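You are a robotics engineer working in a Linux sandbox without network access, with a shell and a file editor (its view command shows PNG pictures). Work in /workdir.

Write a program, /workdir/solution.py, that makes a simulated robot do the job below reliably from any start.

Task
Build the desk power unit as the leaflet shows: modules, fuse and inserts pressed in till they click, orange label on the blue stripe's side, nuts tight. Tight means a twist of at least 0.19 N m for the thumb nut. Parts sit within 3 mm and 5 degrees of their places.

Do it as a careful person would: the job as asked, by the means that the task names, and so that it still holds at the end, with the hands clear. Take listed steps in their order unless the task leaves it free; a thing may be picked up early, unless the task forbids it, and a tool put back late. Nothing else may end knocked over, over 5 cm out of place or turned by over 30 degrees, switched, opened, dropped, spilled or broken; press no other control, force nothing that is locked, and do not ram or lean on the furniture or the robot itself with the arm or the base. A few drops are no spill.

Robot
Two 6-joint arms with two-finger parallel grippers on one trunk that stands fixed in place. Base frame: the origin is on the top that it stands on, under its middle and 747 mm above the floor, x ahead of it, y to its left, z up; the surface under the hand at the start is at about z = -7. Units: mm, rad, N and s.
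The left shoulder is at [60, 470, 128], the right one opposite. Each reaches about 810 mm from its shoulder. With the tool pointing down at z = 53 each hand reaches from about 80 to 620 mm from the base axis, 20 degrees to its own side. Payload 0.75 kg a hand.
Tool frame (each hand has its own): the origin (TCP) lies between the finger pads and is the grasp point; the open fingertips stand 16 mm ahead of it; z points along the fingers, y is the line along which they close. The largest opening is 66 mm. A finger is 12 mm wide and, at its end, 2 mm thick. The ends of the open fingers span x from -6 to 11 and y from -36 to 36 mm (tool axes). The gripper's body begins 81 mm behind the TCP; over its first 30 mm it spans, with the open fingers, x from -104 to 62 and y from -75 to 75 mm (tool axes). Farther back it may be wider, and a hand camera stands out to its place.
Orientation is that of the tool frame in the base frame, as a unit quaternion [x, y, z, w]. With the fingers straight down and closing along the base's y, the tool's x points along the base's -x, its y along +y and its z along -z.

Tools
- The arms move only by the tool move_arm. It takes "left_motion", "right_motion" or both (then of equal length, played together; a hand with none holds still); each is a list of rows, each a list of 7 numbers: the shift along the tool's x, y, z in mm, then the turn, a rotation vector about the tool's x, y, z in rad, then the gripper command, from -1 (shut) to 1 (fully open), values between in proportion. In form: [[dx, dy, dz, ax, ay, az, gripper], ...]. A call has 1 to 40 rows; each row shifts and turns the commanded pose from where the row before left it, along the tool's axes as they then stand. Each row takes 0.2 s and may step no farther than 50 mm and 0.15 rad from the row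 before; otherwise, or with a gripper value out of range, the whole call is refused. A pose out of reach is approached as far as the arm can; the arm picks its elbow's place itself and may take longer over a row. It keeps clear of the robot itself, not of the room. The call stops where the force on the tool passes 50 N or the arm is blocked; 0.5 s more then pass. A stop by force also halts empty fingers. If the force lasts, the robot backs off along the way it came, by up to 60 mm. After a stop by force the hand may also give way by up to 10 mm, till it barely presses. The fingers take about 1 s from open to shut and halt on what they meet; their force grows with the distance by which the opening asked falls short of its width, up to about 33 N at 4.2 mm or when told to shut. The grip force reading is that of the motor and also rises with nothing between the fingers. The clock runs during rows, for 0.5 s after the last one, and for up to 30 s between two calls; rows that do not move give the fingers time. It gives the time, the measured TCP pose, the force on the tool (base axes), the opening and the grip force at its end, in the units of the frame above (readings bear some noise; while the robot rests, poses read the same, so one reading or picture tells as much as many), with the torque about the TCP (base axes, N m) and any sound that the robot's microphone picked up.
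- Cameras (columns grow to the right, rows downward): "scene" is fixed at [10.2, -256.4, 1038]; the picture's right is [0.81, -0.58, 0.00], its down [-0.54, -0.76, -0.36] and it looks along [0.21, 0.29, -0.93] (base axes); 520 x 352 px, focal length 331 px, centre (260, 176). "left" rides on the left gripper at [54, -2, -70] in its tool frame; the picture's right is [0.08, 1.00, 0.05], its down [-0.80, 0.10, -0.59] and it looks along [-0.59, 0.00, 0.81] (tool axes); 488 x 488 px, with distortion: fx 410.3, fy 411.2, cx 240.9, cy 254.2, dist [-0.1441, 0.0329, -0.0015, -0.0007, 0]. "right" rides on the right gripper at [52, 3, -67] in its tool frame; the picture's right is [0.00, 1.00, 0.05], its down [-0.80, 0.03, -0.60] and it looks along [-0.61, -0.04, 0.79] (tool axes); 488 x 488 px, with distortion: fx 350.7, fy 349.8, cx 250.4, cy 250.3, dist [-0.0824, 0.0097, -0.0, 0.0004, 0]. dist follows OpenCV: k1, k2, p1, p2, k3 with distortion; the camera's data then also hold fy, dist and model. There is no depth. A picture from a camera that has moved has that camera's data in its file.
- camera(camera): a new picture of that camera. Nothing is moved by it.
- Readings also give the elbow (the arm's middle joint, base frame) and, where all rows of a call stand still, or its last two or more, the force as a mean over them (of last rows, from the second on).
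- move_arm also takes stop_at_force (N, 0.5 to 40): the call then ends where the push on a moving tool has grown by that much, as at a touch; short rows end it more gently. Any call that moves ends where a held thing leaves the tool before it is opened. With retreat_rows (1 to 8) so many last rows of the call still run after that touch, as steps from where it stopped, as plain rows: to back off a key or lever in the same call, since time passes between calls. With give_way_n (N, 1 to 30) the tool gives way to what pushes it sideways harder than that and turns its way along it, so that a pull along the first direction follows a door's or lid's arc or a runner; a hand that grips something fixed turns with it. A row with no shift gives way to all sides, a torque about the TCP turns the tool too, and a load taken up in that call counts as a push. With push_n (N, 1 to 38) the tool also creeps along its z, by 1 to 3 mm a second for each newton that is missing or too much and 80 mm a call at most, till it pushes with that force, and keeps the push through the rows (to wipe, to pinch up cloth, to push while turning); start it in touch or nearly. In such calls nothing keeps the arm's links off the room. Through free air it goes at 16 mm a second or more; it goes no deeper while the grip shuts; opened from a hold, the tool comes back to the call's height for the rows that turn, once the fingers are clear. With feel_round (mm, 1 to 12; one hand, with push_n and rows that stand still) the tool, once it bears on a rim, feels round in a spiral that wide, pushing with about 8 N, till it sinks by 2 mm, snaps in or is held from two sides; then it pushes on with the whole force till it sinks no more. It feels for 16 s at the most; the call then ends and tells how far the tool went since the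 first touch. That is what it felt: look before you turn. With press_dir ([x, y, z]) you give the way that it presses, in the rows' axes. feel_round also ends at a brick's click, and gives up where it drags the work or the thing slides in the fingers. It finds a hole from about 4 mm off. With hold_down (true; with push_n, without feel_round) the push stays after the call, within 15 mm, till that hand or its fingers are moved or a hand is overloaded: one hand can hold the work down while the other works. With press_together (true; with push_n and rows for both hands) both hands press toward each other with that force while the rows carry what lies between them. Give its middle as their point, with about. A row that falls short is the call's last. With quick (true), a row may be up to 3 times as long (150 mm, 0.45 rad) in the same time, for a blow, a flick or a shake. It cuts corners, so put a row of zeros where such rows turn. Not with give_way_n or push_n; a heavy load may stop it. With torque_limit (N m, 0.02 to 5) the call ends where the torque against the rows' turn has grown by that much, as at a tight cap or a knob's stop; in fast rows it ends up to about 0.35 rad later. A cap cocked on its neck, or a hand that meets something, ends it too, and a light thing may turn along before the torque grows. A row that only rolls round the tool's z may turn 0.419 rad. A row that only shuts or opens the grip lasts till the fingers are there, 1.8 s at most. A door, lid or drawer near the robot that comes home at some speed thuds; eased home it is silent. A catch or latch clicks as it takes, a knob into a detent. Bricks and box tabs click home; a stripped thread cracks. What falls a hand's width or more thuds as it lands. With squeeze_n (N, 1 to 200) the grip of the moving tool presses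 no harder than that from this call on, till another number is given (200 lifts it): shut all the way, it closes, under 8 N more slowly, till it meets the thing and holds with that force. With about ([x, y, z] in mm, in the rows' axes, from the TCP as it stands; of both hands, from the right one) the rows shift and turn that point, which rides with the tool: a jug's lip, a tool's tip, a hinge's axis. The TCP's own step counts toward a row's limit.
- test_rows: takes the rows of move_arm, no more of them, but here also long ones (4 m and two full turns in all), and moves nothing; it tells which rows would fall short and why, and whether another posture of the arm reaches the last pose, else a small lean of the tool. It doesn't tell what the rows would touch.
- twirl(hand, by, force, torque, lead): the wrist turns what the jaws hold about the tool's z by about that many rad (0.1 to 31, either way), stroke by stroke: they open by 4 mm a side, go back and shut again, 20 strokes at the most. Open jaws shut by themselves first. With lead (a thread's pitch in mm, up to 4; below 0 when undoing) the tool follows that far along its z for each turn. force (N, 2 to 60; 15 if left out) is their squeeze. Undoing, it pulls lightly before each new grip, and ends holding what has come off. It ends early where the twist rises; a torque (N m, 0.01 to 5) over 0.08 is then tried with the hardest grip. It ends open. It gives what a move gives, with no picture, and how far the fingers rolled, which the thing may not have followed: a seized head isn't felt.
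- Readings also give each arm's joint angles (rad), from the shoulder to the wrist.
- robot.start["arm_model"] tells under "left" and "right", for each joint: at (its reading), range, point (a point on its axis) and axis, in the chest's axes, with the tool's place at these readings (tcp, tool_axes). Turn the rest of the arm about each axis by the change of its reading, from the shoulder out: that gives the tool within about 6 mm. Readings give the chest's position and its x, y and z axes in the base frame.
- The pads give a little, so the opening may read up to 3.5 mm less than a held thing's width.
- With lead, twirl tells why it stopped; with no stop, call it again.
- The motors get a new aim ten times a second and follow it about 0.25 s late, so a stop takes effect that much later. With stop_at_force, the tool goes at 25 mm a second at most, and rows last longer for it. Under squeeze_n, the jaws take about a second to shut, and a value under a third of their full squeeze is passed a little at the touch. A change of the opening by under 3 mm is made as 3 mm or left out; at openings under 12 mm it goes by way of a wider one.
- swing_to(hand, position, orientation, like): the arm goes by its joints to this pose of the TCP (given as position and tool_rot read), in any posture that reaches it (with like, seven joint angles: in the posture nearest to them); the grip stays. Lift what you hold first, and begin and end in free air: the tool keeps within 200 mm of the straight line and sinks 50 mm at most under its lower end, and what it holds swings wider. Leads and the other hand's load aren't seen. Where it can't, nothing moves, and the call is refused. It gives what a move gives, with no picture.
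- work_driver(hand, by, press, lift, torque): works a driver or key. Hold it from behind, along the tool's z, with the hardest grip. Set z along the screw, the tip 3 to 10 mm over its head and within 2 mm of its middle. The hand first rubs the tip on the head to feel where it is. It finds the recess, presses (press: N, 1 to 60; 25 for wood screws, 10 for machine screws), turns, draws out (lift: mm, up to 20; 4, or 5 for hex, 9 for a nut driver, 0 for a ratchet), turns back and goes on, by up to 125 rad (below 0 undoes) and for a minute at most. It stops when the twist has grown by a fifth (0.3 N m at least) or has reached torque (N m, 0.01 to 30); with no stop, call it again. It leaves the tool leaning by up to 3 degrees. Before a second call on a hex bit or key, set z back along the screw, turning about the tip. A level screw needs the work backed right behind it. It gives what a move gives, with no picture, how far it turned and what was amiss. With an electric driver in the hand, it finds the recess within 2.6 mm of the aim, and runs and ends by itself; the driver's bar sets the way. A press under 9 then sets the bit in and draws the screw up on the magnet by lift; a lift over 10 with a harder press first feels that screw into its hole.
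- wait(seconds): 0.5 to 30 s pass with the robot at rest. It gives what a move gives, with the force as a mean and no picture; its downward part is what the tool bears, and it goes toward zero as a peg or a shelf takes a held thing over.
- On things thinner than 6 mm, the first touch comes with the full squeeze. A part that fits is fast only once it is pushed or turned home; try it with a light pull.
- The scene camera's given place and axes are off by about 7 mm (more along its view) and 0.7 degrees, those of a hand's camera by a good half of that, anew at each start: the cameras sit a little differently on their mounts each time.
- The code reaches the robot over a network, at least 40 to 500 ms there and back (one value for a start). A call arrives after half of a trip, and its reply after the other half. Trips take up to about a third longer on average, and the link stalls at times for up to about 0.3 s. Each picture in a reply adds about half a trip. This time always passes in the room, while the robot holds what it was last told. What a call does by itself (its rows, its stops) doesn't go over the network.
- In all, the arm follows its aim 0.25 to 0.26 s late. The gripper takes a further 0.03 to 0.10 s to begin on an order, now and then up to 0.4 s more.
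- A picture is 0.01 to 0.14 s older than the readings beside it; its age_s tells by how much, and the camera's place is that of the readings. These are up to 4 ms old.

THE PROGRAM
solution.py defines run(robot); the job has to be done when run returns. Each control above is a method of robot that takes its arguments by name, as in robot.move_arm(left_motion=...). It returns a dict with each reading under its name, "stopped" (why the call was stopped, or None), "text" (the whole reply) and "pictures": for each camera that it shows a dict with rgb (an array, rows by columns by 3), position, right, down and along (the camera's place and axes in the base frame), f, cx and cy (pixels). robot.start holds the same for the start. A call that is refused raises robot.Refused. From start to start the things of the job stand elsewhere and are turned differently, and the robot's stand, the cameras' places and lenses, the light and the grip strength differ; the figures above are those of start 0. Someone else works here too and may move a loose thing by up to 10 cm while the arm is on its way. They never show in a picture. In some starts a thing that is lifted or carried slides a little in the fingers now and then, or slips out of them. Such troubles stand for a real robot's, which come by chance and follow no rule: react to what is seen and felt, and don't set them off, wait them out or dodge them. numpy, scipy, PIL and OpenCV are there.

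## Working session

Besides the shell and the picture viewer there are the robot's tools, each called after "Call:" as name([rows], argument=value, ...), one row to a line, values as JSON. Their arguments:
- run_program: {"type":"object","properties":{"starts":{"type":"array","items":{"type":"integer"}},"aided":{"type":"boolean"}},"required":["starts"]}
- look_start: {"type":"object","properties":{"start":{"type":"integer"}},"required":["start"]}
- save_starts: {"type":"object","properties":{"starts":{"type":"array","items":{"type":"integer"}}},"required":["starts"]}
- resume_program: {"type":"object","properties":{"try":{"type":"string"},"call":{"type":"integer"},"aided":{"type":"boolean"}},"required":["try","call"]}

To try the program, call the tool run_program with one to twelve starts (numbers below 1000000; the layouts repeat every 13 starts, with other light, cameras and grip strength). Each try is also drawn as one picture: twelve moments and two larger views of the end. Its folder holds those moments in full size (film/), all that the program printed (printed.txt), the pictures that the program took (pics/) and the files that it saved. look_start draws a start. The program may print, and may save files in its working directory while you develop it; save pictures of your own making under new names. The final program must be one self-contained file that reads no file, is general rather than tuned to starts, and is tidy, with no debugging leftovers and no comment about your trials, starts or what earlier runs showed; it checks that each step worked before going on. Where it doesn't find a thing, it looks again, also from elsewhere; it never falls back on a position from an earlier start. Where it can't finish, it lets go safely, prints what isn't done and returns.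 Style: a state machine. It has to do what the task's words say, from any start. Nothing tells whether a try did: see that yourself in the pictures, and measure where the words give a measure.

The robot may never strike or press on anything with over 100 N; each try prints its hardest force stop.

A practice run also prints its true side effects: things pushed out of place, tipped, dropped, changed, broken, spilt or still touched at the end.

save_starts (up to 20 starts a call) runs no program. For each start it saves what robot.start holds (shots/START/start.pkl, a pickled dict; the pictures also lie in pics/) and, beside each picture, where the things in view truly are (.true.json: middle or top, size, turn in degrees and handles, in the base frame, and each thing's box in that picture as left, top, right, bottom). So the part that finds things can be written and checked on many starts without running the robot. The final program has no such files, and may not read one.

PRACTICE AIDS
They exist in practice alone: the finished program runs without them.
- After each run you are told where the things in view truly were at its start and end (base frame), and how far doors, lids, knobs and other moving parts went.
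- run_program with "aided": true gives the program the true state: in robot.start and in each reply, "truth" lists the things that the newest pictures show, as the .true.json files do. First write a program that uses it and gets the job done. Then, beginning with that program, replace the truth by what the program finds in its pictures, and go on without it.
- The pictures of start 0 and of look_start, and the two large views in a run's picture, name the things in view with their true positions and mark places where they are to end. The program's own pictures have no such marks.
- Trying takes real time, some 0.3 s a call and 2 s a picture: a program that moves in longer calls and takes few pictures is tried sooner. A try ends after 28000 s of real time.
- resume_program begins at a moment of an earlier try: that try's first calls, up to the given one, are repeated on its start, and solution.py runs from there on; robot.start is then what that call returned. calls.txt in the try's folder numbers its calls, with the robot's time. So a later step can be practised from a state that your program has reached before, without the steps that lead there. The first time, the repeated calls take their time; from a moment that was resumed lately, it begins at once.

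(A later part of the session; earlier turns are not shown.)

```bash
cd /workdir && cat src/d_picture.py src/e_arm.py
```

```text
# --------------------------------------------------------------------------------------
# Pictures, and fitting shapes to the edges in them.
# --------------------------------------------------------------------------------------


def sample(image, pixels):
    grid = pixels.astype(np.float32).reshape(len(pixels), -1, 2)
    found = cv2.remap(image, grid, None, cv2.INTER_LINEAR, borderMode=cv2.BORDER_REPLICATE)
    return found.reshape(pixels.shape[:-1] + image.shape[2:])


def edge_maps(rgb, seen):
    """At half size, how much of a sharp edge is near each pixel, for each of eight directions."""
    smooth, third = cv2.GaussianBlur(rgb, (0, 0), 0.9), np.full((1, 3), 1 / 3)
    du, dv = (cv2.Sobel(smooth, -1, *order, scale=0.25) for order in ((1, 0), (0, 1)))
    uu, uv, vv, grey = (cv2.transform(image, third) for image in (du * du, du * dv, dv * dv, smooth))
    ridge = cv2.morphologyEx(np.sqrt(uu + vv), cv2.MORPH_TOPHAT, np.ones((7, 7), np.uint8))
    contrast = (ridge / (grey + 60)) ** 2
    strength = contrast / (contrast + 0.03 ** 2) * seen
    angle = (cv2.phase(uu - vv, 2 * uv, angleInDegrees=True) / 2).astype(np.uint8)
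    maps = []
    for direction in np.arange(8) * np.pi / 8:
        alike = (np.cos(np.arange(256) * DEG - direction) ** 12).astype(np.float32)
        near = cv2.dilate(strength * cv2.LUT(angle, alike.round(3)), np.ones((3, 3), np.uint8))
        maps.append(cv2.pyrDown(near))
    return np.array(maps)


def tints(rgb, table):
    """How well these colours deserve each name, from 0 to 1, judged against the table's colour."""
    red, green, blue = np.moveaxis(np.log((rgb + 10) / (table + 10)), -1, 0)
    light, plain = (red + green + blue) / 3, ramp(abs(red - green) + abs(red - blue), 0.9, 0.55)
    return {"red": ramp(red - green, 0.3, 0.7) * ramp(green - blue, 0.7, 0.3),
            "orange": ramp(red - blue, 0.4, 0.9) * ramp(green - blue, 0.15, 0.45),
            "blue": ramp(blue - red, 0.25, 0.6),
            "dark": ramp(light, -0.15, -0.55) * plain,
            "grey": ramp(light, -0.9, -0.5) * ramp(light, 0.5, 0.1) * plain,
            "white": ramp(light, -0.05, 0.2) * plain}


class Picture:
    """eye(x) is the map from the base frame into the camera's; it depends on these slots of the belief x."""

    def __init__(self, data, eye=None, slots=None):
        self.eye, self.slots = eye, slots
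        self.rgb = np.asarray(data["rgb"], np.float32)
        self.size = np.array(self.rgb.shape[1::-1])
        self.focal = np.array([data["f"], data.get("fy", data["f"])])
        self.centre = np.array([data["cx"], data["cy"]]) - 0.5
        self.lens = np.asarray(data.get("dist", np.zeros(5)), float)
        self.pose = np.eye(4)
        axes = np.column_stack([data["right"], data["down"], data["along"]])
        self.pose[:3, :3] = Rotation.from_matrix(axes).as_matrix()
        self.pose[:3, 3] = data["position"]
        self.covered = np.zeros(self.rgb.shape[:2], np.uint8)

    def project(self, points):
        """Pixels of points in the camera's frame."""
        depth = np.maximum(points[..., 2], 1.0)
        x, y = points[..., 0] / depth, points[..., 1] / depth
        k1, k2, p1, p2, _ = self.lens
        r = np.minimum(x * x + y * y, 2.0)
        k = 1 + k1 * r + k2 * r * r
        bent = x * k + 2 * p1 * x * y + p2 * (r + 2 * x * x), y * k + p1 * (r + 2 * y * y) + 2 * p2 * x * y
        return np.stack(bent, -1) * self.focal + self.centre

    def rays(self, pixels):
        matrix = np.array([[self.focal[0], 0, self.centre[0]], [0, self.focal[1], self.centre[1]], [0, 0, 1]])
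        flat = cv2.undistortPoints(np.asarray(pixels, float).reshape(-1, 1, 2), matrix, self.lens)[:, 0]
        return np.column_stack([flat, np.ones(len(flat))])

    def shows(self, points, border=4):
        pixels = self.project(points)
        inside = (points[..., 2] > 20) & ((pixels > border) & (pixels < self.size - 1 - border)).all(-1)
        at = np.clip(pixels, 0, self.size - 1).round().astype(int)
        return inside & (self.covered[at[..., 1], at[..., 0]] == 0)

    def edge_maps(self):
        return edge_maps(self.rgb, self.covered == 0)

    def table_colour(self):
        return np.median(self.rgb[::4, ::4][self.covered[::4, ::4] == 0], 0)


def in_sight(picture, points, view, screens):
    """Which points are in the picture and behind none of the screens, which are shapes with their views."""
    shown = picture.shows(apply(view, points))
    for other, other_view in screens:
        shown &= ~other.hides(place(inv(other_view)), apply(inv(other_view) @ view, points), 0.8)
    return shown


class Trace:
    """Points along the edges that a shape would show in a picture from a given view."""

    def __init__(self, picture, shape, view, screens=(), spacing=6.0):
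        eye = place(inv(view))
        edges = shape.edges_from(eye)
        a, b = edges[:, :3], edges[:, 3:6]
        length = norm(picture.project(apply(view, a)) - picture.project(apply(view, b)))
        counts = np.clip(length / spacing, 1, 90).astype(int)
        index = np.repeat(np.arange(len(edges)), counts)
        part = np.concatenate([(np.arange(n) + 0.75) / (n + 0.5) for n in counts])
        points = a[index] + (b - a)[index] * part[:, None]
        to_eye = unit(eye - points)
        first, second = (edges[index, 6:9] * to_eye).sum(1), (edges[index, 9:12] * to_eye).sum(1)
        keep = (np.maximum(first, second) >= 0) & ~shape.hides(eye, points, -0.15)
        self.whole = int(keep.sum())
        keep[keep] = in_sight(picture, points[keep], view, screens)
        self.picture, self.index, self.part, self.points = picture, index[keep], part[keep], points[keep]
        self.dark = edges[self.index, 12]
        self.pixels = picture.project(apply(view, self.points))
        ahead = picture.project(apply(view, self.points + 0.05 * unit(b - a)[self.index]))
        self.along = unit(ahead - self.pixels)
        self.across = self.along[:, ::-1] * (-1, 1)
        self.share = np.minimum(length[self.index] / spacing, 1.0)
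        self.offsets = self.strengths = np.zeros((0, 4))

    def search(self, reach):
        """Finds the four strongest steps in colour across the edge at each point."""
        if not len(self.points):
            return self
        steps = np.arange(-reach - 2, reach + 3.0)
        spread = self.along[:, None, None] * np.array([-2, -1, 0, 1, 2.0])[:, None] * self.share[:, None, None, None]
        grid = self.pixels[:, None, None] + self.across[:, None, None] * steps[:, None, None] + spread
        colours = sample(self.picture.rgb, grid).mean(2)
        change = colours[:, 2:] - colours[:, :-2]
        size = norm(change) / np.sqrt(3)
        before, here, after = size[:, :-2], size[:, 1:-1], size[:, 2:]
        peak = (here >= before) & (here > after) & (change[:, 1:-1].sum(2) * self.dark[:, None] >= 0)
        contrast = here / (colours[:, 2:-2].mean(2) + 60)
        strength = peak * contrast ** 2 / (contrast ** 2 + 0.04 ** 2)
        offset = steps[2:-2] + peak * 0.5 * (after - before) / np.maximum(2 * here - before - after, 1e-3)
        best = np.argsort(-strength, 1)[:, :4]
        self.offsets, self.strengths = np.take_along_axis(offset, best, 1), np.take_along_axis(strength, best, 1)
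        return self

    def slides(self, slopes, count):
        """The best few places for the pixels, which move by slopes times numbers of spread one."""
        drift = slopes.mean(0)
        half = int(np.clip(1.6 * norm(drift).max(), 3, 45))
        offsets = 2.0 * np.stack(np.meshgrid(*[np.arange(-half, half + 1)] * 2), -1)
        unlikely = (offsets @ inv(drift @ drift.T + 4 * np.eye(2)) * offsets).sum(2)
        forms, sizes, _ = np.linalg.svd((slopes - drift).reshape(-1, slopes.shape[2]), full_matrices=False)
        grids = [np.linspace(-2.4, 2.4, 2 * min(most, int(size / np.sqrt(len(slopes)))) + 3)[1:-1]
                 for size, most in zip(sizes, (4, 3, 1))]
        maps = np.pad(self.picture.edge_maps, ((0, 0), (half, half), (half, half)))
        directions = np.round(np.arctan2(self.across[:, 1], self.across[:, 0]) * 8 / np.pi).astype(int) % 8
        some = slice(None, None, 1 + len(slopes) // 120)
        found = []
        for amounts in itertools.product(*grids):
            pixels = self.pixels + (forms[:, :3] @ (sizes[:3] * amounts)).reshape(-1, 2)
            cells = np.clip(np.round(pixels / 2), 0, self.picture.size // 2 - 1).astype(int)
            total = sum(share * maps[direction, v:v + 2 * half + 1, u:u + 2 * half + 1]
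                        for (u, v), direction, share in zip(cells[some], directions[some], self.share[some]))
            score = total / self.share[some].sum() - 0.008 * (unlikely + np.square(amounts).sum())
            found.append((score.max(), pixels + offsets[np.unravel_index(score.argmax(), score.shape)]))
        return [pixels for _, pixels in sorted(found, key=lambda one: -one[0])[:count]]

    def moved(self, view):
        """How far the points go across their edges when seen from another view."""
        return ((self.picture.project(apply(view, self.points)) - self.pixels) * self.across).sum(1)

    def pull(self, moved, blur):
        """For each point, the way to the step that it likely belongs to, and the weight of that."""
        gaps = self.offsets - moved[:, None]
        odds = self.strengths * np.exp(-0.5 * (gaps / blur) ** 2)
        total = odds.sum(1) + 1e-12
        return (odds * gaps).sum(1) / total, self.share * total / (total + 0.15)

    def support(self, view, blur=1.0):
        gaps = self.offsets - self.moved(view)[:, None]
        return (self.strengths * np.exp(-0.5 * (gaps / blur) ** 2)).max(1)


def colouring(picture, shape, view, screens):
    """How well the picture has the shape's colours in their places, from 0 to 1."""
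    points, colours = shape.spots_from(place(inv(view)))
    shown = in_sight(picture, points, view, screens)
    if not shown.any():
        return 0.5
    found = tints(sample(picture.rgb, picture.project(apply(view, points[shown]))), picture.table_colour)
    return np.mean([found[colour][index] for index, colour in enumerate(colours[shown])])


class Fit:
    """Finds the numbers x, each of spread one, at which a shape seen from view(x) lies on the picture's edges."""

    def __init__(self, picture, shape, view, x, reach=6, screens=()):
        x = np.array(x, float)
        for reach in (reach, max(3, reach // 2), 3):
            trace = Trace(picture, shape, view(x), screens).search(reach)
            _, slopes = jacobian(lambda v: trace.moved(view(v)), x)
            step = np.zeros(len(x))
            for blur in np.geomspace(reach / 2, max(0.6, reach / 6), 6):
                wanted, weights = trace.pull(slopes @ step, blur)
                weights = weights / (0.5 + blur ** 2) / np.sqrt(1 + weights.sum() / 40)
                self.information = slopes.T @ (weights[:, None] * slopes) + np.eye(len(x))
                step += np.linalg.solve(self.information, slopes.T @ (weights * wanted) - x - step)
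            x += step
        self.x, self.view, self.trace, self.count = x, view(x), trace, trace.share.sum()
        self.quality = trace.support(self.view) @ trace.share / (self.count + 3)
        self.colouring = colouring(picture, shape, self.view, screens)
        self.merit = (self.quality - 0.3) * np.sqrt(self.count) - 0.03 * x @ x
        self.good = self.quality > 0.36 and self.colouring > 0.35


def fit_anywhere(picture, shape, view, size, screens=()):
    """The best fit within the spread of the numbers, or None where too little of the shape would show."""
    trace = Trace(picture, shape, view(np.zeros(size)), screens)
    if len(trace.points) < 8:
        return None
    _, slopes = jacobian(lambda x: picture.project(apply(view(x), trace.points)), np.zeros(size))
    flat = slopes.reshape(-1, size) / np.sqrt(len(slopes))
    undo = np.linalg.solve(flat.T @ flat + np.eye(size), flat.T) / np.sqrt(len(slopes))
    starts = [undo @ (pixels - trace.pixels).ravel() for pixels in trace.slides(slopes, 2)]
    return max((Fit(picture, shape, view, x, 6, screens) for x in [*starts, np.zeros(size)]), key=lambda fit: fit.merit)
# --------------------------------------------------------------------------------------
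# What is known, and how well: one Kalman filter over the arms' errors and the things' places.
# --------------------------------------------------------------------------------------


class Trouble(Exception):
    """A step did not work out."""


class Belief:
    TABLE, SIZE, LEAFLET_SIZE = range(3)

    def __init__(self):
        self.x = np.array([-7.0, 1.02, 1.0])
        self.spread = np.diag([6.0, 0.04, 0.06]) ** 2

    @property
    def table(self):
        return self.x[self.TABLE]

    @property
    def size(self):
        return self.x[self.SIZE]

    def add(self, doubts):
        slots = len(self.x) + np.arange(len(doubts))
        self.x, self.spread = np.pad(self.x, (0, len(slots))), np.pad(self.spread, (0, len(slots)))
        self.loosen(slots, doubts)
        return slots

    def loosen(self, slots, doubts, keep=1.0):
        self.x[slots] *= keep
        self.spread[slots] *= keep
        self.spread[:, slots] *= keep
        self.spread[slots, slots] += np.square(doubts)

    def root(self, slots):
        """The matrix that turns numbers of spread one into changes of x, as far as these slots tell them."""
        own = np.linalg.cholesky(self.spread[np.ix_(slots, slots)] + 1e-12 * np.eye(len(slots)))
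        return self.spread[:, slots] @ inv(own).T

    def adopt(self, fit):
        self.x = self.x + fit.root @ fit.x
        self.spread += fit.root @ (inv(fit.information) - np.eye(len(fit.x))) @ fit.root.T


# --------------------------------------------------------------------------------------
# The arms.
# --------------------------------------------------------------------------------------

DOWN = np.diag([-1.0, 1.0, -1.0, 1.0])
FULL_GAP = 66.0
PAD, TIP = np.array([3.0, 0.0, 10.5]), np.array([3.0, 0.0, 15.6])
DEAD_BAND = np.array([0.2, 1.25, 0.5, 0.25, 0.3, 0.25]) * DEG
STIFFNESS = np.array([43.0, 265.0, 227.0, 10.4, 37.0, 10.4])
JOINT_ERROR = np.array([1.0, 0.8, 1.0, 2.5, 2.5, 3.0]) * DEG
JOINT_PLAY = np.array([0.25, 0.3, 0.4, 0.7, 0.7, 0.7]) * DEG
MOUNT_ERROR = np.array([2.2, 2.2, 4.4, 0.007, 0.007, 0.007])


class Arm:
    def __init__(self, robot, belief, name):
        self.robot, self.belief, self.name = robot, belief, name
        model = robot.start["arm_model"][name]
        _, shoulder, _, elbow, _, wrist, _ = np.array(model["point"], float)
        self.side = -np.sign(shoulder[1])
        self.shoulder = shoulder + robot.start["chest position"]
        self.upper, self.fore, self.hand = norm(np.diff([shoulder, elbow, wrist, model["tcp"]], axis=0))
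        outward = turn(Z * self.side * model["at"][0])[:3, 0]
        self.bend = np.arctan2((elbow - shoulder) @ outward, (elbow - shoulder)[2]) - model["at"][1]
        self.low, self.high = np.delete(model["range"], 2, 0).T
        self.slots = belief.add(np.r_[JOINT_ERROR, JOINT_PLAY])
        self.way, self.angles = np.zeros(6), np.zeros(6)
        self.grip, self.load, self.clicked = 1.0, None, False
        self.park = shift(300, -self.side * 400, 240) @ DOWN
        self.read(robot.start)
        self.mount = self.find_mount(Picture(robot.start["pictures"][name]))

    def read(self, reply):
        self.reading = shift(*reply[self.name + "_position"])
        self.reading[:3, :3] = Rotation.from_quat(reply[self.name + "_tool_rot"]).as_matrix()
        before, self.angles = self.angles, self.inverse(self.reading)
        keep = 0.985 * np.exp(-norm(self.angles - before))
        self.belief.loosen(self.slots[6:], JOINT_PLAY * np.sqrt(1 - keep ** 2), keep)
        self.gap = reply[self.name + "_finger_gap"]
        self.force = np.array(reply.get(self.name + "_mean force", reply[self.name + "_contact_force"]))
        self.twist = -self.reading[:3, 2] @ reply[self.name + "_ft_torque"]
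        self.reply = reply

    def find_mount(self, picture):
        """The tool's pose as the hand's camera sees it, taken from the outline of the fingers."""
        given, shape = inv(picture.pose) @ self.reading, finger_shape(self.gap)

        def view(x):
            return nudge(x * MOUNT_ERROR) @ given

        trace = Trace(picture, shape, given).search(40)
        _, slopes = jacobian(lambda x: trace.moved(view(x)), np.zeros(6))
        grid = np.array(list(itertools.product(np.linspace(-3.5, 3.5, 21), repeat=3)))
        gaps = trace.offsets - (grid @ slopes[:, :3].T)[:, :, None]
        best = (trace.strengths ** 2 * np.exp(-gaps ** 2 / 18)).max(2).sum(1).argmax()
        return Fit(picture, shape, view, np.r_[grid[best], 0, 0, 0], 10).view

    def snap(self, keep=False):
        """A new picture of the hand's camera; one to keep for later gets a joint play of its own."""
        angles, slots = self.angles, np.r_[self.slots[:6], self.belief.add(JOINT_PLAY)] if keep else self.slots
        picture = Picture(self.ask("camera", camera=self.name)["pictures"][self.name],
                          lambda x: self.mount @ inv(self.forward(angles + x[slots[:6]] + x[slots[6:]])), slots)
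        finger = np.array([(-30, 7.8, -62), (-18.5, 4.6, -30), (-2, 0, 15.7), (8, 0, 15.7), (8, 1.6, 15.7),
                           (13.1, 13, -10), (17, 22, -26), (24, 45, -40), (0, 45, -62)]) + Y * self.gap / 2
        for side in (-1, 1):
            outline = picture.project(apply(self.mount, finger * (1, side, 1)))
            cv2.fillPoly(picture.covered, [outline.round().astype(np.int32)], 1)
        picture.covered = cv2.dilate(picture.covered, np.ones((9, 9), np.uint8))
        return picture

    def forward(self, q):
        """The tool's pose at the joint angles q."""
        base = turn(Z * self.side * q[0])
        fore = base @ turn(Y * (q[1] + q[2]))
        pose = fore @ turn(Z * self.side * q[3]) @ turn(Y * q[4]) @ turn(Z * self.side * q[5])
        upper = base[:3, 0] * np.sin(q[1] + self.bend) + Z * np.cos(q[1] + self.bend)
        pose[:3, 3] = self.shoulder + upper * self.upper + fore[:3, 2] * self.fore + pose[:3, 2] * self.hand
        return pose

    def inverse(self, pose):
        """The joint angles for a pose; the elbow comes out straight where it is out of reach."""
        wrist = pose[:3, 3] - pose[:3, 2] * self.hand - self.shoulder
        cosine = (wrist @ wrist - self.upper ** 2 - self.fore ** 2) / (2 * self.upper * self.fore)
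        elbow = np.arccos(min(1.0, max(-1.0, cosine)))
        lean = np.arctan2(np.hypot(wrist[0], wrist[1]), wrist[2])
        lean -= np.arctan2(self.fore * np.sin(elbow), self.upper + self.fore * np.cos(elbow))
        rest = (turn(Z * bearing(wrist)) @ turn(Y * (lean + elbow))).T @ pose
        return np.array([self.side * bearing(wrist), lean - self.bend, elbow + self.bend,
                         self.side * bearing(rest[:, 2]), np.arccos(min(1.0, rest[2, 2])),
                         self.side * np.arctan2(rest[2, 1], -rest[2, 0])])

    def joints_at(self, x):
        return self.angles + x[self.slots[:6]] + x[self.slots[6:]]

    def pose_at(self, x):
        return self.forward(self.joints_at(x))

    @property
    def joints(self):
        return self.joints_at(self.belief.x)

    @property
    def pose(self):
        return self.forward(self.joints)

    def slack(self, pose):
        """The least angle left to a joint's stop, to a straight elbow or to a straight wrist."""
        q = self.inverse(pose)
        return min((q - self.low).min(), (self.high - q).min(), q[2] - self.bend - 0.2, q[4] - 0.25)

    def ask(self, control, **options):
        reply = getattr(self.robot, control)(**options)
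        self.clicked |= any(word in str(reply.get("heard")) for word in ("snap", "click"))
        return reply

    def play(self, poses, **options):
        """Sends the steps between the poses as rows; tells whether all of them were run."""
        rows = [[*unnudge(inv(a) @ b).tolist(), self.grip] for a, b in zip(poses, poses[1:])]
        for first in range(0, len(rows), 40):
            self.read(self.ask("move_arm", **{self.name + "_motion": rows[first:first + 40]}, **options))
            if "is now the measured one" in self.reply["text"]:
                self.way = np.zeros(6)
            if self.load and self.gap < 3:
                raise Trouble(f"the {self.load.kind.name} slipped out of the fingers")
            if self.reply["stopped"]:
                return False
        return True

    def follow(self, path, pace=40.0, rest=1, **options):
        """Leads the joints through the path, at so many mm a row, taking up friction where one turns back."""
        if not path:
            return True
        path = np.array([self.joints, *path]) + self.angles - self.joints
        aims = [path[0] + self.way * DEAD_BAND / 2]
        for a, b in zip(path, path[1:]):
            self.way = np.where(abs(b - a) > 0.02 * DEG, np.sign(b - a), self.way)
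            aims += [q + self.way * DEAD_BAND / 2 for q in ((a, b) if len(aims) == 1 else (b,))]
        fine = np.vstack([np.linspace(a, b, 8, endpoint=False) for a, b in zip(aims, aims[1:])] + [aims[-1]])
        poses = [self.forward(q) for q in fine]
        steps = np.array([unnudge(inv(a) @ b) for a, b in zip(poses, poses[1:])])
        paces = np.where(np.arange(len(steps)) < 8, max(pace, 5.0), pace)
        effort = np.maximum(norm(steps[:, :3]) / paces, norm(steps[:, 3:]) / np.minimum(0.135, paces / 100))
        effort = np.r_[0, np.cumsum(effort + 1e-9)]
        count = int(np.ceil(effort[-1]))
        marks = np.r_[0, np.arange(count) + 0.6, count - 0.12, count] * effort[-1] / count
        rows = np.column_stack([np.interp(marks, effort, column) for column in fine.T])
        return self.play([self.forward(q) for q in [*rows, *rows[-1:].repeat(rest, 0)]], **options)

    def line(self, start, end):
        """Joint angles along the straight way between two poses."""
        twist = rotvec(inv(start) @ end)
        count = int(max(norm(place(end) - place(start)) / 15, norm(twist) / 0.15) + 0.999)
        return [self.inverse(shift(*(place(end) - place(start)) * t) @ start @ turn(twist * t))
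                for t in np.arange(1, count + 1) / count]

    def sweep(self, start, end):
        """Like line, but the tool turns the way round that the wrist allows."""
        first, last = self.inverse(start), self.inverse(end)
        count = 1 + int(max(norm(place(end) - place(start)) / 25, abs(last - first).max() / 0.25))
        path = []
        for t in np.arange(1, count + 1) / count:
            between = first + (last - first) * t
            pose = self.forward(between)
            pose[:3, 3] = place(start) + (place(end) - place(start)) * t
            path.append(np.r_[self.inverse(pose)[:5], between[5]])
        return path

    def glide(self, pose, pace=20.0, **options):
        return self.follow(self.line(self.pose, pose), pace, **options)

    def settle(self, pose, point=PAD, within=0.4, tries=4, radius=35.0):
        """Brings a point of the tool onto its place by small steps, sparing the stiff joints a turn back."""
        def miss(q):
            now = self.forward(q)
            return np.r_[(apply(now, point) - apply(pose, point)) * (1, 1, 0.3),
                         rotvec(now @ inv(pose)) * (14, 14, radius)]

        for _ in range(tries):
            error, slopes = jacobian(miss, self.joints)
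            if norm(error) < within:
                return True
            choices = []
            for used in itertools.product((0, 1), repeat=6):
                some = slopes * used
                step = -np.linalg.solve(some.T @ some + np.eye(6) * (0.1 / DEG) ** 2, some.T @ error)
                scatter = norm(some.T) * DEAD_BAND * np.where(step * self.way < 0, 0.2, 0.05)
                choices.append((norm(np.r_[error + some @ step, scatter]), step))
            step = min(choices, key=lambda choice: choice[0])[1]
            self.follow([self.joints + step], pace=max(0.5, norm(slopes @ step) / 3), rest=0)
        return False

    def push_down(self, force):
        """Sets the joints' aims so far beyond them that the fingertips push harder by this force; gives that change."""
        _, levers = jacobian(lambda q: apply(self.forward(q), TIP) / 1000, self.joints)
        change = -force * levers[2] / STIFFNESS
        self.follow([self.joints + change], pace=3, rest=3)
        return change

    def roll(self, angle, pace=0.41, **options):
        return self.play([turn(Z * part) for part in np.linspace(0, angle, 2 + int(abs(angle) / pace))], **options)

    def roll_to(self, angle, **options):
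        return self.roll(angle - self.side * self.angles[5], **options)

    def set_gap(self, gap, **options):
        before, self.grip = self.grip, float(np.clip((gap - 33.2) / 32.8, -1, 1))
        if abs(self.grip - before) > 0.01:
            self.play([self.reading] * 2, **options)
```

```bash
cd /workdir && cat src/f_world.py src/g_find.py src/h_plan.py
```

```text
# --------------------------------------------------------------------------------------
# The things on the bench.
# --------------------------------------------------------------------------------------

SLIP = np.array([1, 0, 1, 0, 1, 0])


def doubts(across, up, tilt, spin):
    return np.array([across, across, up, tilt * DEG, tilt * DEG, spin * DEG])


class Thing:
    """Something that rests on the table or rides in a hand; its base is None while its place is unknown."""

    def __init__(self, belief, kind):
        self.belief, self.kind, self.shape = belief, kind, kind.shape
        self.slots = belief.add(np.zeros(6))
        self.size_slot = Belief.LEAFLET_SIZE if kind is LEAFLET else Belief.SIZE
        self.rest((0, 0), 0, kind.leans[0])
        self.base = None

    def rest(self, spot, yaw, lean, spin=0, across=8.0):
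        self.holder, self.base, self.face = None, upright((*spot[:2], 0), yaw), self.kind.face(lean, spin)
        self.lean, self.votes = lean, {spin + other: 0.4 * (other == 0) for other in self.kind.spins}
        turned = min(10, 700 / self.kind.length)
        self.belief.loosen(self.slots, doubts(across, 0.5, 2, turned) if lean > 45 else doubts(across, 0.2, 0.03, turned), 0)

    @property
    def spin(self):
        return max(self.votes, key=self.votes.get)

    def ride(self, arm, grasp):
        """From now on it moves with the arm's tool, squared up between the fingers."""
        pad = shift(*PAD)
        off = unnudge(inv(arm.pose @ pad) @ self.pose @ grasp @ pad)
        self.holder, self.base = arm, pad @ nudge(off * SLIP)
        self.face = sized(inv(grasp @ pad), 1 / self.belief.size)
        self.belief.loosen(self.slots, np.array([1.5, 0.4, 1.5, 0.8 * DEG, 1.5 * DEG, 0.8 * DEG]), 0)

    def sit(self, trough, seat):
        """From now on it moves with the trough, in which it has about this pose."""
        self.holder, self.base, self.face = trough, seat, np.eye(4)
        self.belief.loosen(self.slots, doubts(0.4, 2.5, 40 / self.kind.length, 60 / self.kind.length), 0)

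    def pose_at(self, x):
        ground = self.holder.pose_at(x) if self.holder else shift(z=x[Belief.TABLE])
        return ground @ self.base @ nudge(x[self.slots]) @ sized(self.face, x[self.size_slot])

    @property
    def pose(self):
        return self.pose_at(self.belief.x)

    @property
    def cloud(self):
        return apply(self.pose, self.shape.cloud * self.belief.x[self.size_slot])

    def view_at(self, picture, x):
        """The map from the nominal shape into the frame of the picture's camera."""
        return picture.eye(x) @ self.pose_at(x) @ grow(x[self.size_slot])

    def match(self, picture, others=()):
        """Fits the thing to the picture; the others may hide some of it."""
        belief = self.belief
        between = np.setxor1d(picture.slots, self.holder.slots) if self.holder else picture.slots
        root = belief.root(np.r_[Belief.TABLE, self.size_slot, self.slots, between])
        screens = [(other.shape, other.view_at(picture, belief.x)) for other in others
                   if other is not self and other.base is not None and other.share_in(picture) > 0]
        fit = fit_anywhere(picture, self.shape, lambda x: self.view_at(picture, belief.x + root @ x), root.shape[1], screens)
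        if fit:
            fit.root = root
        return fit

    def recognise(self, picture, others=()):
        """Fits a resting thing to a picture in each way round that looks much alike, and keeps the likeliest."""
        fits = {}
        for spin in self.votes:
            self.face = self.kind.face(self.lean, spin)
            fits[spin] = self.match(picture, others)
        if all(fits.values()) and any(fit.good for fit in fits.values()):
            for spin, fit in fits.items():
                self.votes[spin] += fit.merit + 0.2 * fit.colouring * np.sqrt(fit.count)
        self.face, fit = self.kind.face(self.lean, self.spin), fits[self.spin]
        note("recognise", self, picture, fit)
        if fit and fit.good:
            self.belief.adopt(fit)
        return fit

    def share_in(self, picture):
        return picture.shows(apply(picture.eye(self.belief.x), self.cloud)).mean()

    def track(self, picture, others=()):
        """Brings the thing's pose up to date from a picture, also if it has slid a little; tells whether it shows."""
        belief = self.belief
        loose = doubts(4, 4, 7, 7) * (SLIP + 0.1) if self.holder else doubts(6, 0, 0, 600 / self.kind.length)
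        belief.loosen(self.slots, loose / 40)
        fit, spread = self.match(picture, others), belief.spread.copy()
        if fit and (fit.quality < 0.68 or norm(fit.x) > 2.5):
            belief.loosen(self.slots, loose)
            slid = self.match(picture, others)
            if slid.merit > fit.merit + 0.4:
                fit = slid
            else:
                belief.spread = spread
        note("fit", self, picture, fit)
        if fit and fit.good:
            belief.adopt(fit)
        return bool(fit and fit.good)
# --------------------------------------------------------------------------------------
# Finding things in pictures.
# --------------------------------------------------------------------------------------

BENCH = lattice(np.arange(-40, 731, 10.0), np.arange(-630, 631, 10.0), [0.0]).reshape(-1, 3)


def overview(robot, belief):
    """A new picture of the fixed camera."""
    slots = belief.add(doubts(7, 12, 0.7, 0.7))
    picture = Picture(robot.camera(camera="scene")["pictures"]["scene"],
                      lambda x: nudge(x[slots]) @ inv(picture.pose), slots)
    return picture


def stencil(shape, pose, spacing):
    """What shows of a shape from above: points on edges, their directions, and for each colour its points."""
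    eye = apply(inv(pose), Z * 5000)
    edges = shape.edges_from(eye)
    facing = np.maximum(edges[:, 6:9] @ unit(eye), edges[:, 9:12] @ unit(eye))
    edges = edges[(facing > 0.2) | (norm(edges[:, 6:9]) == 0)]
    lengths = np.r_[0, np.cumsum(norm(edges[:, 3:6] - edges[:, :3]))]
    count = int(np.clip(lengths[-1] / spacing, 24, 140))
    part, index = np.modf(np.interp((np.arange(count) + 0.5) / count, lengths / lengths[-1], range(len(lengths))))
    a, b = edges[index.astype(int), :3], edges[index.astype(int), 3:6]
    points = a + (b - a) * part[:, None]
    keep = ~shape.hides(eye, points, -0.15)
    along = (b - a)[keep] @ pose[:3, :3].T
    spots, colours = shape.spots_from(eye)
    return (apply(pose, points[keep]), np.arctan2(along[:, 1], along[:, 0]),
            {colour: apply(pose, spots[colours == colour]) for colour in colours})


class Overhead:
    """A picture redrawn as seen from straight above, in which all places of a shape are scored at once."""

    def __init__(self, picture, belief):
        self.picture, self.layers = picture, {}
        self.eye = picture.eye(belief.x) @ shift(z=belief.table)
        height = inv(self.eye)[2, 3]
        self.cell = np.clip(height / 135, 1.3, 5.0)
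        local = apply(self.eye, BENCH)
        shown = np.vstack([BENCH[picture.shows(local) & (norm(local) < 2.1 * height)], place(inv(self.eye))])[:, :2]
        self.corner = shown.min(0) - 10
        self.cells = 4 * np.ceil((shown.max(0) + 10 - self.corner) / self.cell / 4).astype(int)

    def layer(self, height):
        """At this height over the table, the evidence for each direction of an edge and for each colour."""
        level = round(height / self.cell / 2.6)
        if level not in self.layers:
            axes = [start + (np.arange(0, n, 4) + 1.75) * self.cell for start, n in zip(self.corner, self.cells)]
            local = apply(self.eye, lattice(*axes, [level * self.cell * 2.6])[:, :, 0].swapaxes(0, 1))
            pixels, seen = (cv2.resize(coarse.astype(np.float32), None, fx=8, fy=8)
                            for coarse in (self.picture.project(local), self.picture.shows(local)))
            rgb, seen = sample(self.picture.rgb, pixels), seen > 0.8
            edges = edge_maps(rgb, seen)
            usual = 0.15 + 1.2 * cv2.blur(edges.mean(0), (15, 15))
            layer = dict(enumerate(edges - usual))
            for name, tint in tints(cv2.blur(rgb, (2, 2))[::2, ::2], self.picture.table_colour).items():
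                layer[name] = (tint + 2 * cv2.dilate(tint, np.ones((3, 3)))) / 3 - 0.6
            self.layers[level] = {name: (100 * one * seen[::2, ::2]).astype(np.int16) for name, one in layer.items()}
        return self.layers[level]

    def gather(self, points, names):
        """The mean evidence at these points, for every place of their origin."""
        total = np.zeros(self.cells[::-1], np.int16)
        for (i, j), height, name in zip(np.round(points[:, :2] / self.cell).astype(int).tolist(), points[:, 2], names):
            part = self.layer(height)[name][max(j, 0):min(j, 0) or None, max(i, 0):min(i, 0) or None]
            total[max(-j, 0):min(-j, 0) or None, max(-i, 0):min(-i, 0) or None] += part
        return total * np.float32(0.01 / len(points))


class Scan:
    """For every place in an overhead picture, the best score of a resting shape and the turn that gives it."""

    def __init__(self, overhead, thing, lean, size):
        self.picture, self.corner, self.cell = overhead.picture, overhead.corner, overhead.cell
        self.lean, self.size = lean, size
        points, directions, colours = stencil(thing.shape, grow(size) @ thing.kind.face(lean), 2.5 * self.cell)
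        period = 2 * np.pi if lean % 180 else thing.kind.period
        steps = np.ceil(period * norm(points[:, :2]).max() / self.cell / 2)
        self.yaws = np.linspace(0, period, min(int(steps), 180), False)
        top, self.best = np.full(overhead.cells[::-1], -1, np.float32), np.zeros(overhead.cells[::-1], np.uint8)
        for index, yaw in enumerate(self.yaws):
            spin = turn(Z * yaw)
            score = overhead.gather(apply(spin, points), np.round((directions + yaw) * 8 / np.pi + 4).astype(int) % 8)
            if colours:
                score += 0.6 * np.min([overhead.gather(apply(spin, spots), itertools.repeat(colour))
                                       for colour, spots in colours.items()], 0)
            np.putmask(self.best, score > top, index)
            np.maximum(top, score, out=top)
        self.score = (top * 100).astype(np.int8)
        rows, columns = np.nonzero((top == cv2.dilate(top, np.ones((15, 15)))) & (top > 0.1))
        self.peaks = (self.corner + self.cell * np.column_stack([columns, rows]))[np.argsort(-top[rows, columns])[:4]]

    def near(self, spot, reach=14):
        """The best score near a spot, with its place and turn."""
        low, high = (np.maximum((spot + side * reach - self.corner) / self.cell, 0).round().astype(int) for side in (-1, 1))
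        window = self.score[low[1]:high[1], low[0]:high[0]]
        if not window.size:
            return 0.0, spot, 0.0
        i, j = low + np.unravel_index(window.argmax(), window.shape)[::-1]
        return self.score[j, i] / 100, self.corner + self.cell * np.array([i, j]), self.yaws[self.best[j, i]]


class Bench:
    """All that is on the bench; the things that are easiest to tell come first."""

    def __init__(self, belief, arms):
        robot = Shape().box(0, 0, 90, 90, 0, 45).box(0, 0, 45, 45, 45, 350)
        for x, y, z in (arm.shoulder for arm in arms):
            robot.box(x, y, 204, 204, 10, 10).box(x, y, 130, 130, 60, 60).box(x, y, 110, 110, z, z)
            robot.box(350, y + np.sign(y) * 130, 700, 0, 120, 120)
        self.belief, self.fixtures, self.clutter = belief, robot.cloud, robot.cloud
        self.things = [Thing(belief, kind) for kind in (FRAME, TROUGH, LEAFLET, HOLDER, SWITCH, DATA, CHARGER, SOCKET,
                                                        SOCKET, FUSE_MODULE, INSERT, INSERT, CARRIER, NUT, NUT)]
        self.trough = self.things[1]

    @property
    def missing(self):
        return [thing for thing in self.things if thing.base is None]

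    def cloud(self, *without):
        """Points in all that stands on the bench."""
        return np.vstack([self.clutter] + [thing.cloud for thing in self.things
                                           if thing.base is not None and thing not in without])

    def carve_clutter(self, pictures):
        """Takes for an obstacle all that rises from the table, looks black from every side and is no known thing."""
        heights = np.array([5, 18, 32, 50, 70, 90, 115, 140, 170])
        self.clutter = self.fixtures
        free = (BENCH[:, 0] > 200) & (cKDTree(self.cloud()[:, :2]).query(BENCH[:, :2])[0] > 28)
        points = BENCH[free, None] + Z * (heights + self.belief.table)[:, None]
        seen, black = np.zeros((2, *points.shape[:2]))
        for picture in pictures:
            local = apply(picture.eye(self.belief.x), points)
            shade = cv2.erode(cv2.blur(picture.rgb.mean(2), (5, 5)), np.ones((5, 5))) / picture.table_colour.mean()
            shown = picture.shows(local)
            seen += shown
            black += shown & (sample(shade, picture.project(local)) < 0.5)
        solid = np.cumprod(black > 0.74 * seen + 0.3, 1) > 0
        self.clutter = np.vstack([self.fixtures, points[solid & solid[:, 1:2]]])

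    def search(self, things, pictures, any_lean=False, witnesses=()):
        """Looks for the things in the pictures; the witnesses are further pictures that only confirm."""
        scans = {thing.kind: [] for thing in things}
        for picture in pictures:
            overhead = Overhead(picture, self.belief)
            for thing in {thing.kind: thing for thing in things}.values():
                size, doubt = self.belief.x[thing.size_slot], np.sqrt(self.belief.spread.diagonal()[thing.size_slot])
                sizes = size + doubt * np.array([-1.1, 0, 1.1] if doubt * thing.kind.length > 8 else [0])
                leans = thing.kind.leans if any_lean or thing.kind is HOLDER else thing.kind.leans[:1]
                scans[thing.kind] += [Scan(overhead, thing, *how) for how in itertools.product(leans, sizes)]
        for thing in things:
            self.identify(thing, self.guesses(thing, scans[thing.kind]), pictures, witnesses)

    def guesses(self, thing, scans):
        """The likeliest free places, each with its score, turn and lean, and the pictures that show it best."""
        taken = self.cloud(thing)[len(self.clutter):]
        found = []
        for scan in scans:
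            alike = [other for other in scans if (other.lean, other.size) == (scan.lean, scan.size)]
            for peak in scan.peaks:
                if norm(taken[:, :2] - peak).min(initial=99) > min(thing.kind.length / 2.5, 24):
                    views = sorted(((*other.near(peak), other.picture) for other in alike), key=lambda view: -view[0])
                    best, spot, yaw, _ = views[0]
                    score = best + sum(np.clip(view[0], -0.1, 0.3) for view in views[1:2] + views[2:][-2:]) / 2
                    found.append((score, spot, yaw, scan.lean, [view[3] for view in views[:3] if view[0] >= best / 2]))
        kept = []
        for guess in sorted(found, key=lambda guess: -guess[0]):
            if all(guess[0] > 0.6 * other[0] and (norm(guess[1] - other[1]) > 20 or guess[3] != other[3]) for other in kept):
                kept.append(guess)
        return kept[:4]

    def identify(self, thing, guesses, pictures, witnesses):
        """Fits the thing where it was thought to be and at each guess, and keeps the best, if that is good enough."""
        def weigh(score, pictures):
            further = sorted(witnesses, key=lambda picture: -thing.share_in(picture))[:5]
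            fits = [fit for fit in (thing.recognise(picture, self.things) for picture in pictures + further) if fit]
            worth = sum((fit.quality + 0.4 * fit.colouring - 0.004 * fit.x @ fit.x) * fit.count for fit in fits)
            worth = worth / (1 + sum(fit.count for fit in fits)) + score / 4
            outcomes.append((worth * any(fit.good for fit in fits), belief.x, belief.spread, dict(vars(thing))))
            belief.x, belief.spread = x.copy(), spread.copy()

        belief = self.belief
        x, spread = belief.x.copy(), belief.spread.copy()
        outcomes = [(0.75, x, spread, {"base": None})]
        if thing.base is not None:
            weigh(guesses[0][0] + 0.1 if guesses else 0, pictures)
        for score, spot, yaw, lean, best in guesses:
            for quarter in range(4 if thing.kind.length < 50 and lean % 180 else 1):
                thing.rest(spot, yaw + quarter * np.pi / 2, lean)
                weigh(score, best)
        note("identify", thing, outcomes, pictures)
        _, belief.x, belief.spread, state = max(outcomes, key=lambda outcome: outcome[0])
        vars(thing).update(state)
# --------------------------------------------------------------------------------------
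# Choosing grasps, places to set a part down, and ways through the room.
# --------------------------------------------------------------------------------------

LANE_X = 270.0
NO_WAY = 1000.0


def hand_boxes(gap):
    """The fingers, the camera and the gripper's body in the tool's frame, on the side of its +y."""
    y = gap / 2
    return np.array([[(-4, y, 8), (10, y + 5, 16)], [(-10, y, -10), (13, y + 13, 8)],
                     [(-20, y, -35), (20, y + 25, -10)], [(-32, 0, -81), (30, y + 42, -35)],
                     [(30, 0, -100), (70, 24, -62)], [(-40, 0, -230), (62, max(62, y + 42), -81)],
                     [(-104, 0, -145), (-40, 62, -104)]])


def box_distance(points, boxes):
    """For each box, how far the nearest point is outside it."""
    beyond = abs(points[:, None] - boxes.mean(1)) - np.diff(boxes, axis=1)[:, 0] / 2
    return (norm(np.maximum(beyond, 0)) + np.minimum(beyond.max(2), 0)).min(0, initial=200)


def squeeze_cost(distance, scale):
    return np.logaddexp(0, (scale - distance) / scale * 2).sum()


def hand_cost(pose, gap, cloud):
    """How tight it is for the hand at this pose among the points of the cloud."""
    local = apply(inv(pose), cloud)
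    local = local[(abs(local[:, 0]) < 140) & (abs(local[:, 1]) < 110) & (local[:, 2] < 50)]
    local[:, 1] = abs(local[:, 1])
    return squeeze_cost(box_distance(local, hand_boxes(gap)), np.array([3, 3, 4, 6, 8, 10, 10]))


def level_enough(tools):
    """Whether the fingers close level and the tool points more or less down."""
    return (abs(tools[..., 2, 1]) < 0.18) & (tools[..., 2, 2] < -np.cos(51 * DEG))


def pose_cost(arm, tool, gap, cloud):
    """How awkward this pose of the tool is for the arm."""
    slack = min(arm.slack(tool), arm.slack(shift(z=70) @ tool) + 0.1)
    if slack < 0.1:
        return NO_WAY
    lean = np.arccos(min(1.0, -tool[2, 2]))
    return 1 + (lean / (25 * DEG)) ** 2 + squeeze_cost(slack - 0.1, 0.08) + hand_cost(tool, gap, cloud)


def around(pose, cloud):
    return cloud[norm(cloud - place(pose)) < 270]


class Hold:
    """An arm's grasp: the tool's pose in a part's frame. Only a square one will do to build the part in."""

    def __init__(self, arm, grasp, width, square, cost):
        self.arm, self.grasp, self.width, self.square, self.cost = arm, grasp, width, square, cost
        self.opening = min(FULL_GAP, width + 16)


def holds_of(kind, size, arms):
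    spins = np.arange(0, 2 * np.pi - 0.01, np.pi if kind is FRAME else min(kind.period, np.pi / 2))
    ways = [(shift(x, 0, kind.head * size) @ turn(Z * spin), kind.period < np.pi / 2 or abs(np.sin(spin)) < 0.1, abs(x) / 30)
            for spin in spins for x in ((-45, 0, 45) if kind is FRAME else (0,))]
    if kind in (INSERT, CARRIER):
        ways += [(pose @ turn(X * skew * DEG), False, 1) for pose, _, _ in ways for skew in (-18, 18)]
        ways += [(shift(z=kind.top / 2 * size) @ turn(X * side * np.pi / 2), False, 3) for side in (-1, 1)]
    widths = [np.ptp(kind.shape.cloud @ pose[:3, 1]) * size for pose, _, _ in ways]
    return [Hold(arm, pose @ turn(Y * pitch * DEG) @ DOWN @ shift(*-PAD), width, square, cost)
            for (pose, square, cost), width in zip(ways, widths) for pitch in range(-180, 180, 15) for arm in arms]


class Leg:
    """The first part of the cheapest chain of grasps that takes a part to its seat: a hold, and either the
    seat's number or a stop at which the part is set down. Tool poses like the shunned ones count as dearer."""

    def __init__(self, arms, bench, part, seats, shunned):
        self.arms, self.part, self.cloud = arms, part, bench.cloud(part)
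        self.holds = holds_of(part.kind, part.belief.size, arms)
        self.grasps = np.array([hold.grasp for hold in self.holds])
        self.stops, self.stop_costs = [], np.zeros((0, len(self.holds)))
        square = np.array([hold.square for hold in self.holds])
        self.seat_costs = np.array([self.costs_at(seat, bench.cloud(part, bench.trough), square)
                                    + 20 * np.minimum((seat @ self.grasps)[:, 2, 0], 0) ** 2 for seat in seats])
        first = self.costs_at(part.pose, self.cloud)
        for tool in shunned:
            apart = inv(tool) @ part.pose @ self.grasps
            first += 2 * ((norm(apart[:, :3, 3]) < 20) & (np.trace(apart, axis1=1, axis2=2) > 3.8))
        if (first + self.costs_to_go()[0]).min() > first.min() + self.seat_costs.min() + 2:
            self.add_stops()
        held, lying = self.costs_to_go()
        best = (first + held).argmin()
        self.hold, self.cost, self.seat, self.stop = self.holds[best], first[best] + held[best], None, None
        if self.seat_costs[:, best].min() <= held[best]:
            self.seat = self.seat_costs[:, best].argmin()
        elif self.stops:
            self.stop = self.stops[(self.stop_costs[:, best] + lying).argmin()]

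    def costs_at(self, pose, cloud, allowed=True):
        """The cost of each hold while the part has this pose."""
        tools, costs, cloud = pose @ self.grasps, np.full(len(self.holds), NO_WAY), around(pose, cloud)
        for index in np.flatnonzero(level_enough(tools) & allowed):
            hold = self.holds[index]
            costs[index] = hold.cost + pose_cost(hold.arm, tools[index], hold.opening, cloud)
        return costs

    def add_stops(self):
        """Also considers setting the part down on the way, to turn it or to hand it to the other arm."""
        part, kind, belief = self.part, self.part.kind, self.part.belief
        grid = lattice(np.arange(130, 480, 15.0), np.arange(-360, 361, 15.0)).reshape(-1, 2)
        room = cKDTree(self.cloud[:, :2]).query(grid)[0] - 0.7 * kind.length * belief.size
        reach = np.array([norm(grid - arm.shoulder[:2]) for arm in self.arms])
        own = reach[np.argmin([norm(place(part.pose) - arm.shoulder) for arm in self.arms])]
        spots = []
        for worth, count in ((np.minimum(room, 40) - np.maximum(reach.max(0) - 540, 0) / 3, 4),
                             (np.minimum(room, 150) - reach.max(0) / 9, 2), (np.minimum(room, 90) - abs(own - 380) / 6, 1)):
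            worth[room < 8] = -NO_WAY
            for _ in range(count):
                if worth.max() > -NO_WAY:
                    spots.append(grid[worth.argmax()])
                    worth[norm(grid - spots[-1]) < 50] = -NO_WAY
        stances = {(kind.leans[0], 0)}
        if part.lean not in kind.leans[:1 + (kind is CARRIER)] or part.lean and part.spin:
            stances |= {(lean, spin) for lean in kind.leans for spin in range(0, 360 if lean % 180 else 1, 90)}
        self.stops = [(spot, yaw, lean, spin) for spot in spots for lean, spin in sorted(stances)
                      for yaw in np.arange(12) * 30 * DEG]
        for spot, yaw, lean, spin in self.stops:
            pose = upright((*spot, belief.table), yaw) @ sized(kind.face(lean, spin), belief.size)
            self.stop_costs = np.vstack([self.stop_costs, self.costs_at(pose, self.cloud) + 0.5])

    def costs_to_go(self):
        """The least cost from each hold on, and from each stop on."""
        held = self.seat_costs.min(0)
        for _ in range(4):
            lying = (self.stop_costs + held).min(1)
            held = np.minimum(held, (self.stop_costs + lying[:, None]).min(0, initial=2 * NO_WAY))
        return held, lying


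def route(arm, goal, cloud):
    """Three paths of joint angles that lead up, across and down to the goal."""
    start, routes = arm.pose, []
    if arm.load:
        in_hand, points = inv(start) @ arm.load.pose, arm.load.shape.cloud * arm.belief.size
    for rise, first, second in itertools.product((0, 30, 60, 100, 150), (0, 0.5, 1), (0, 0.5, 1)):
        height = min(start[2, 3], goal[2, 3]) + rise
        over = [shift(z=max(0, height - pose[2, 3])) @ pose for pose in (start, goal)]
        lane = [shift((LANE_X - pose[0, 3]) * share) @ pose for pose, share in zip(over, (first, second))]
        bends = [start, over[0], *lane, over[1], goal]
        routes.append((norm(np.diff([place(pose) for pose in bends], axis=0)).sum() / 300, bends))
    best = np.inf, None
    for cost, (_, up, a, b, down, _) in sorted(routes, key=lambda one: one[0]):
        if cost >= best[0]:
            break
        paths = arm.line(start, up), arm.line(up, a) + arm.sweep(a, b) + arm.line(b, down), arm.line(down, goal)
        tight = 0
        for pose in map(arm.forward, itertools.chain(*paths)):
            near = around(pose, cloud)
            cramp = hand_cost(pose, arm.gap, near + Z * 10) + 20 * max(0, -arm.slack(pose))
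            if arm.load:
                cramp += squeeze_cost(box_distance(apply(inv(pose @ in_hand), near), np.array([[points.min(0), points.max(0)]])), 8)
            tight = max(tight, cramp) + cramp / 20
            if cost + tight >= best[0]:
                break
        else:
            best = cost + tight, paths
    return best[1]
```

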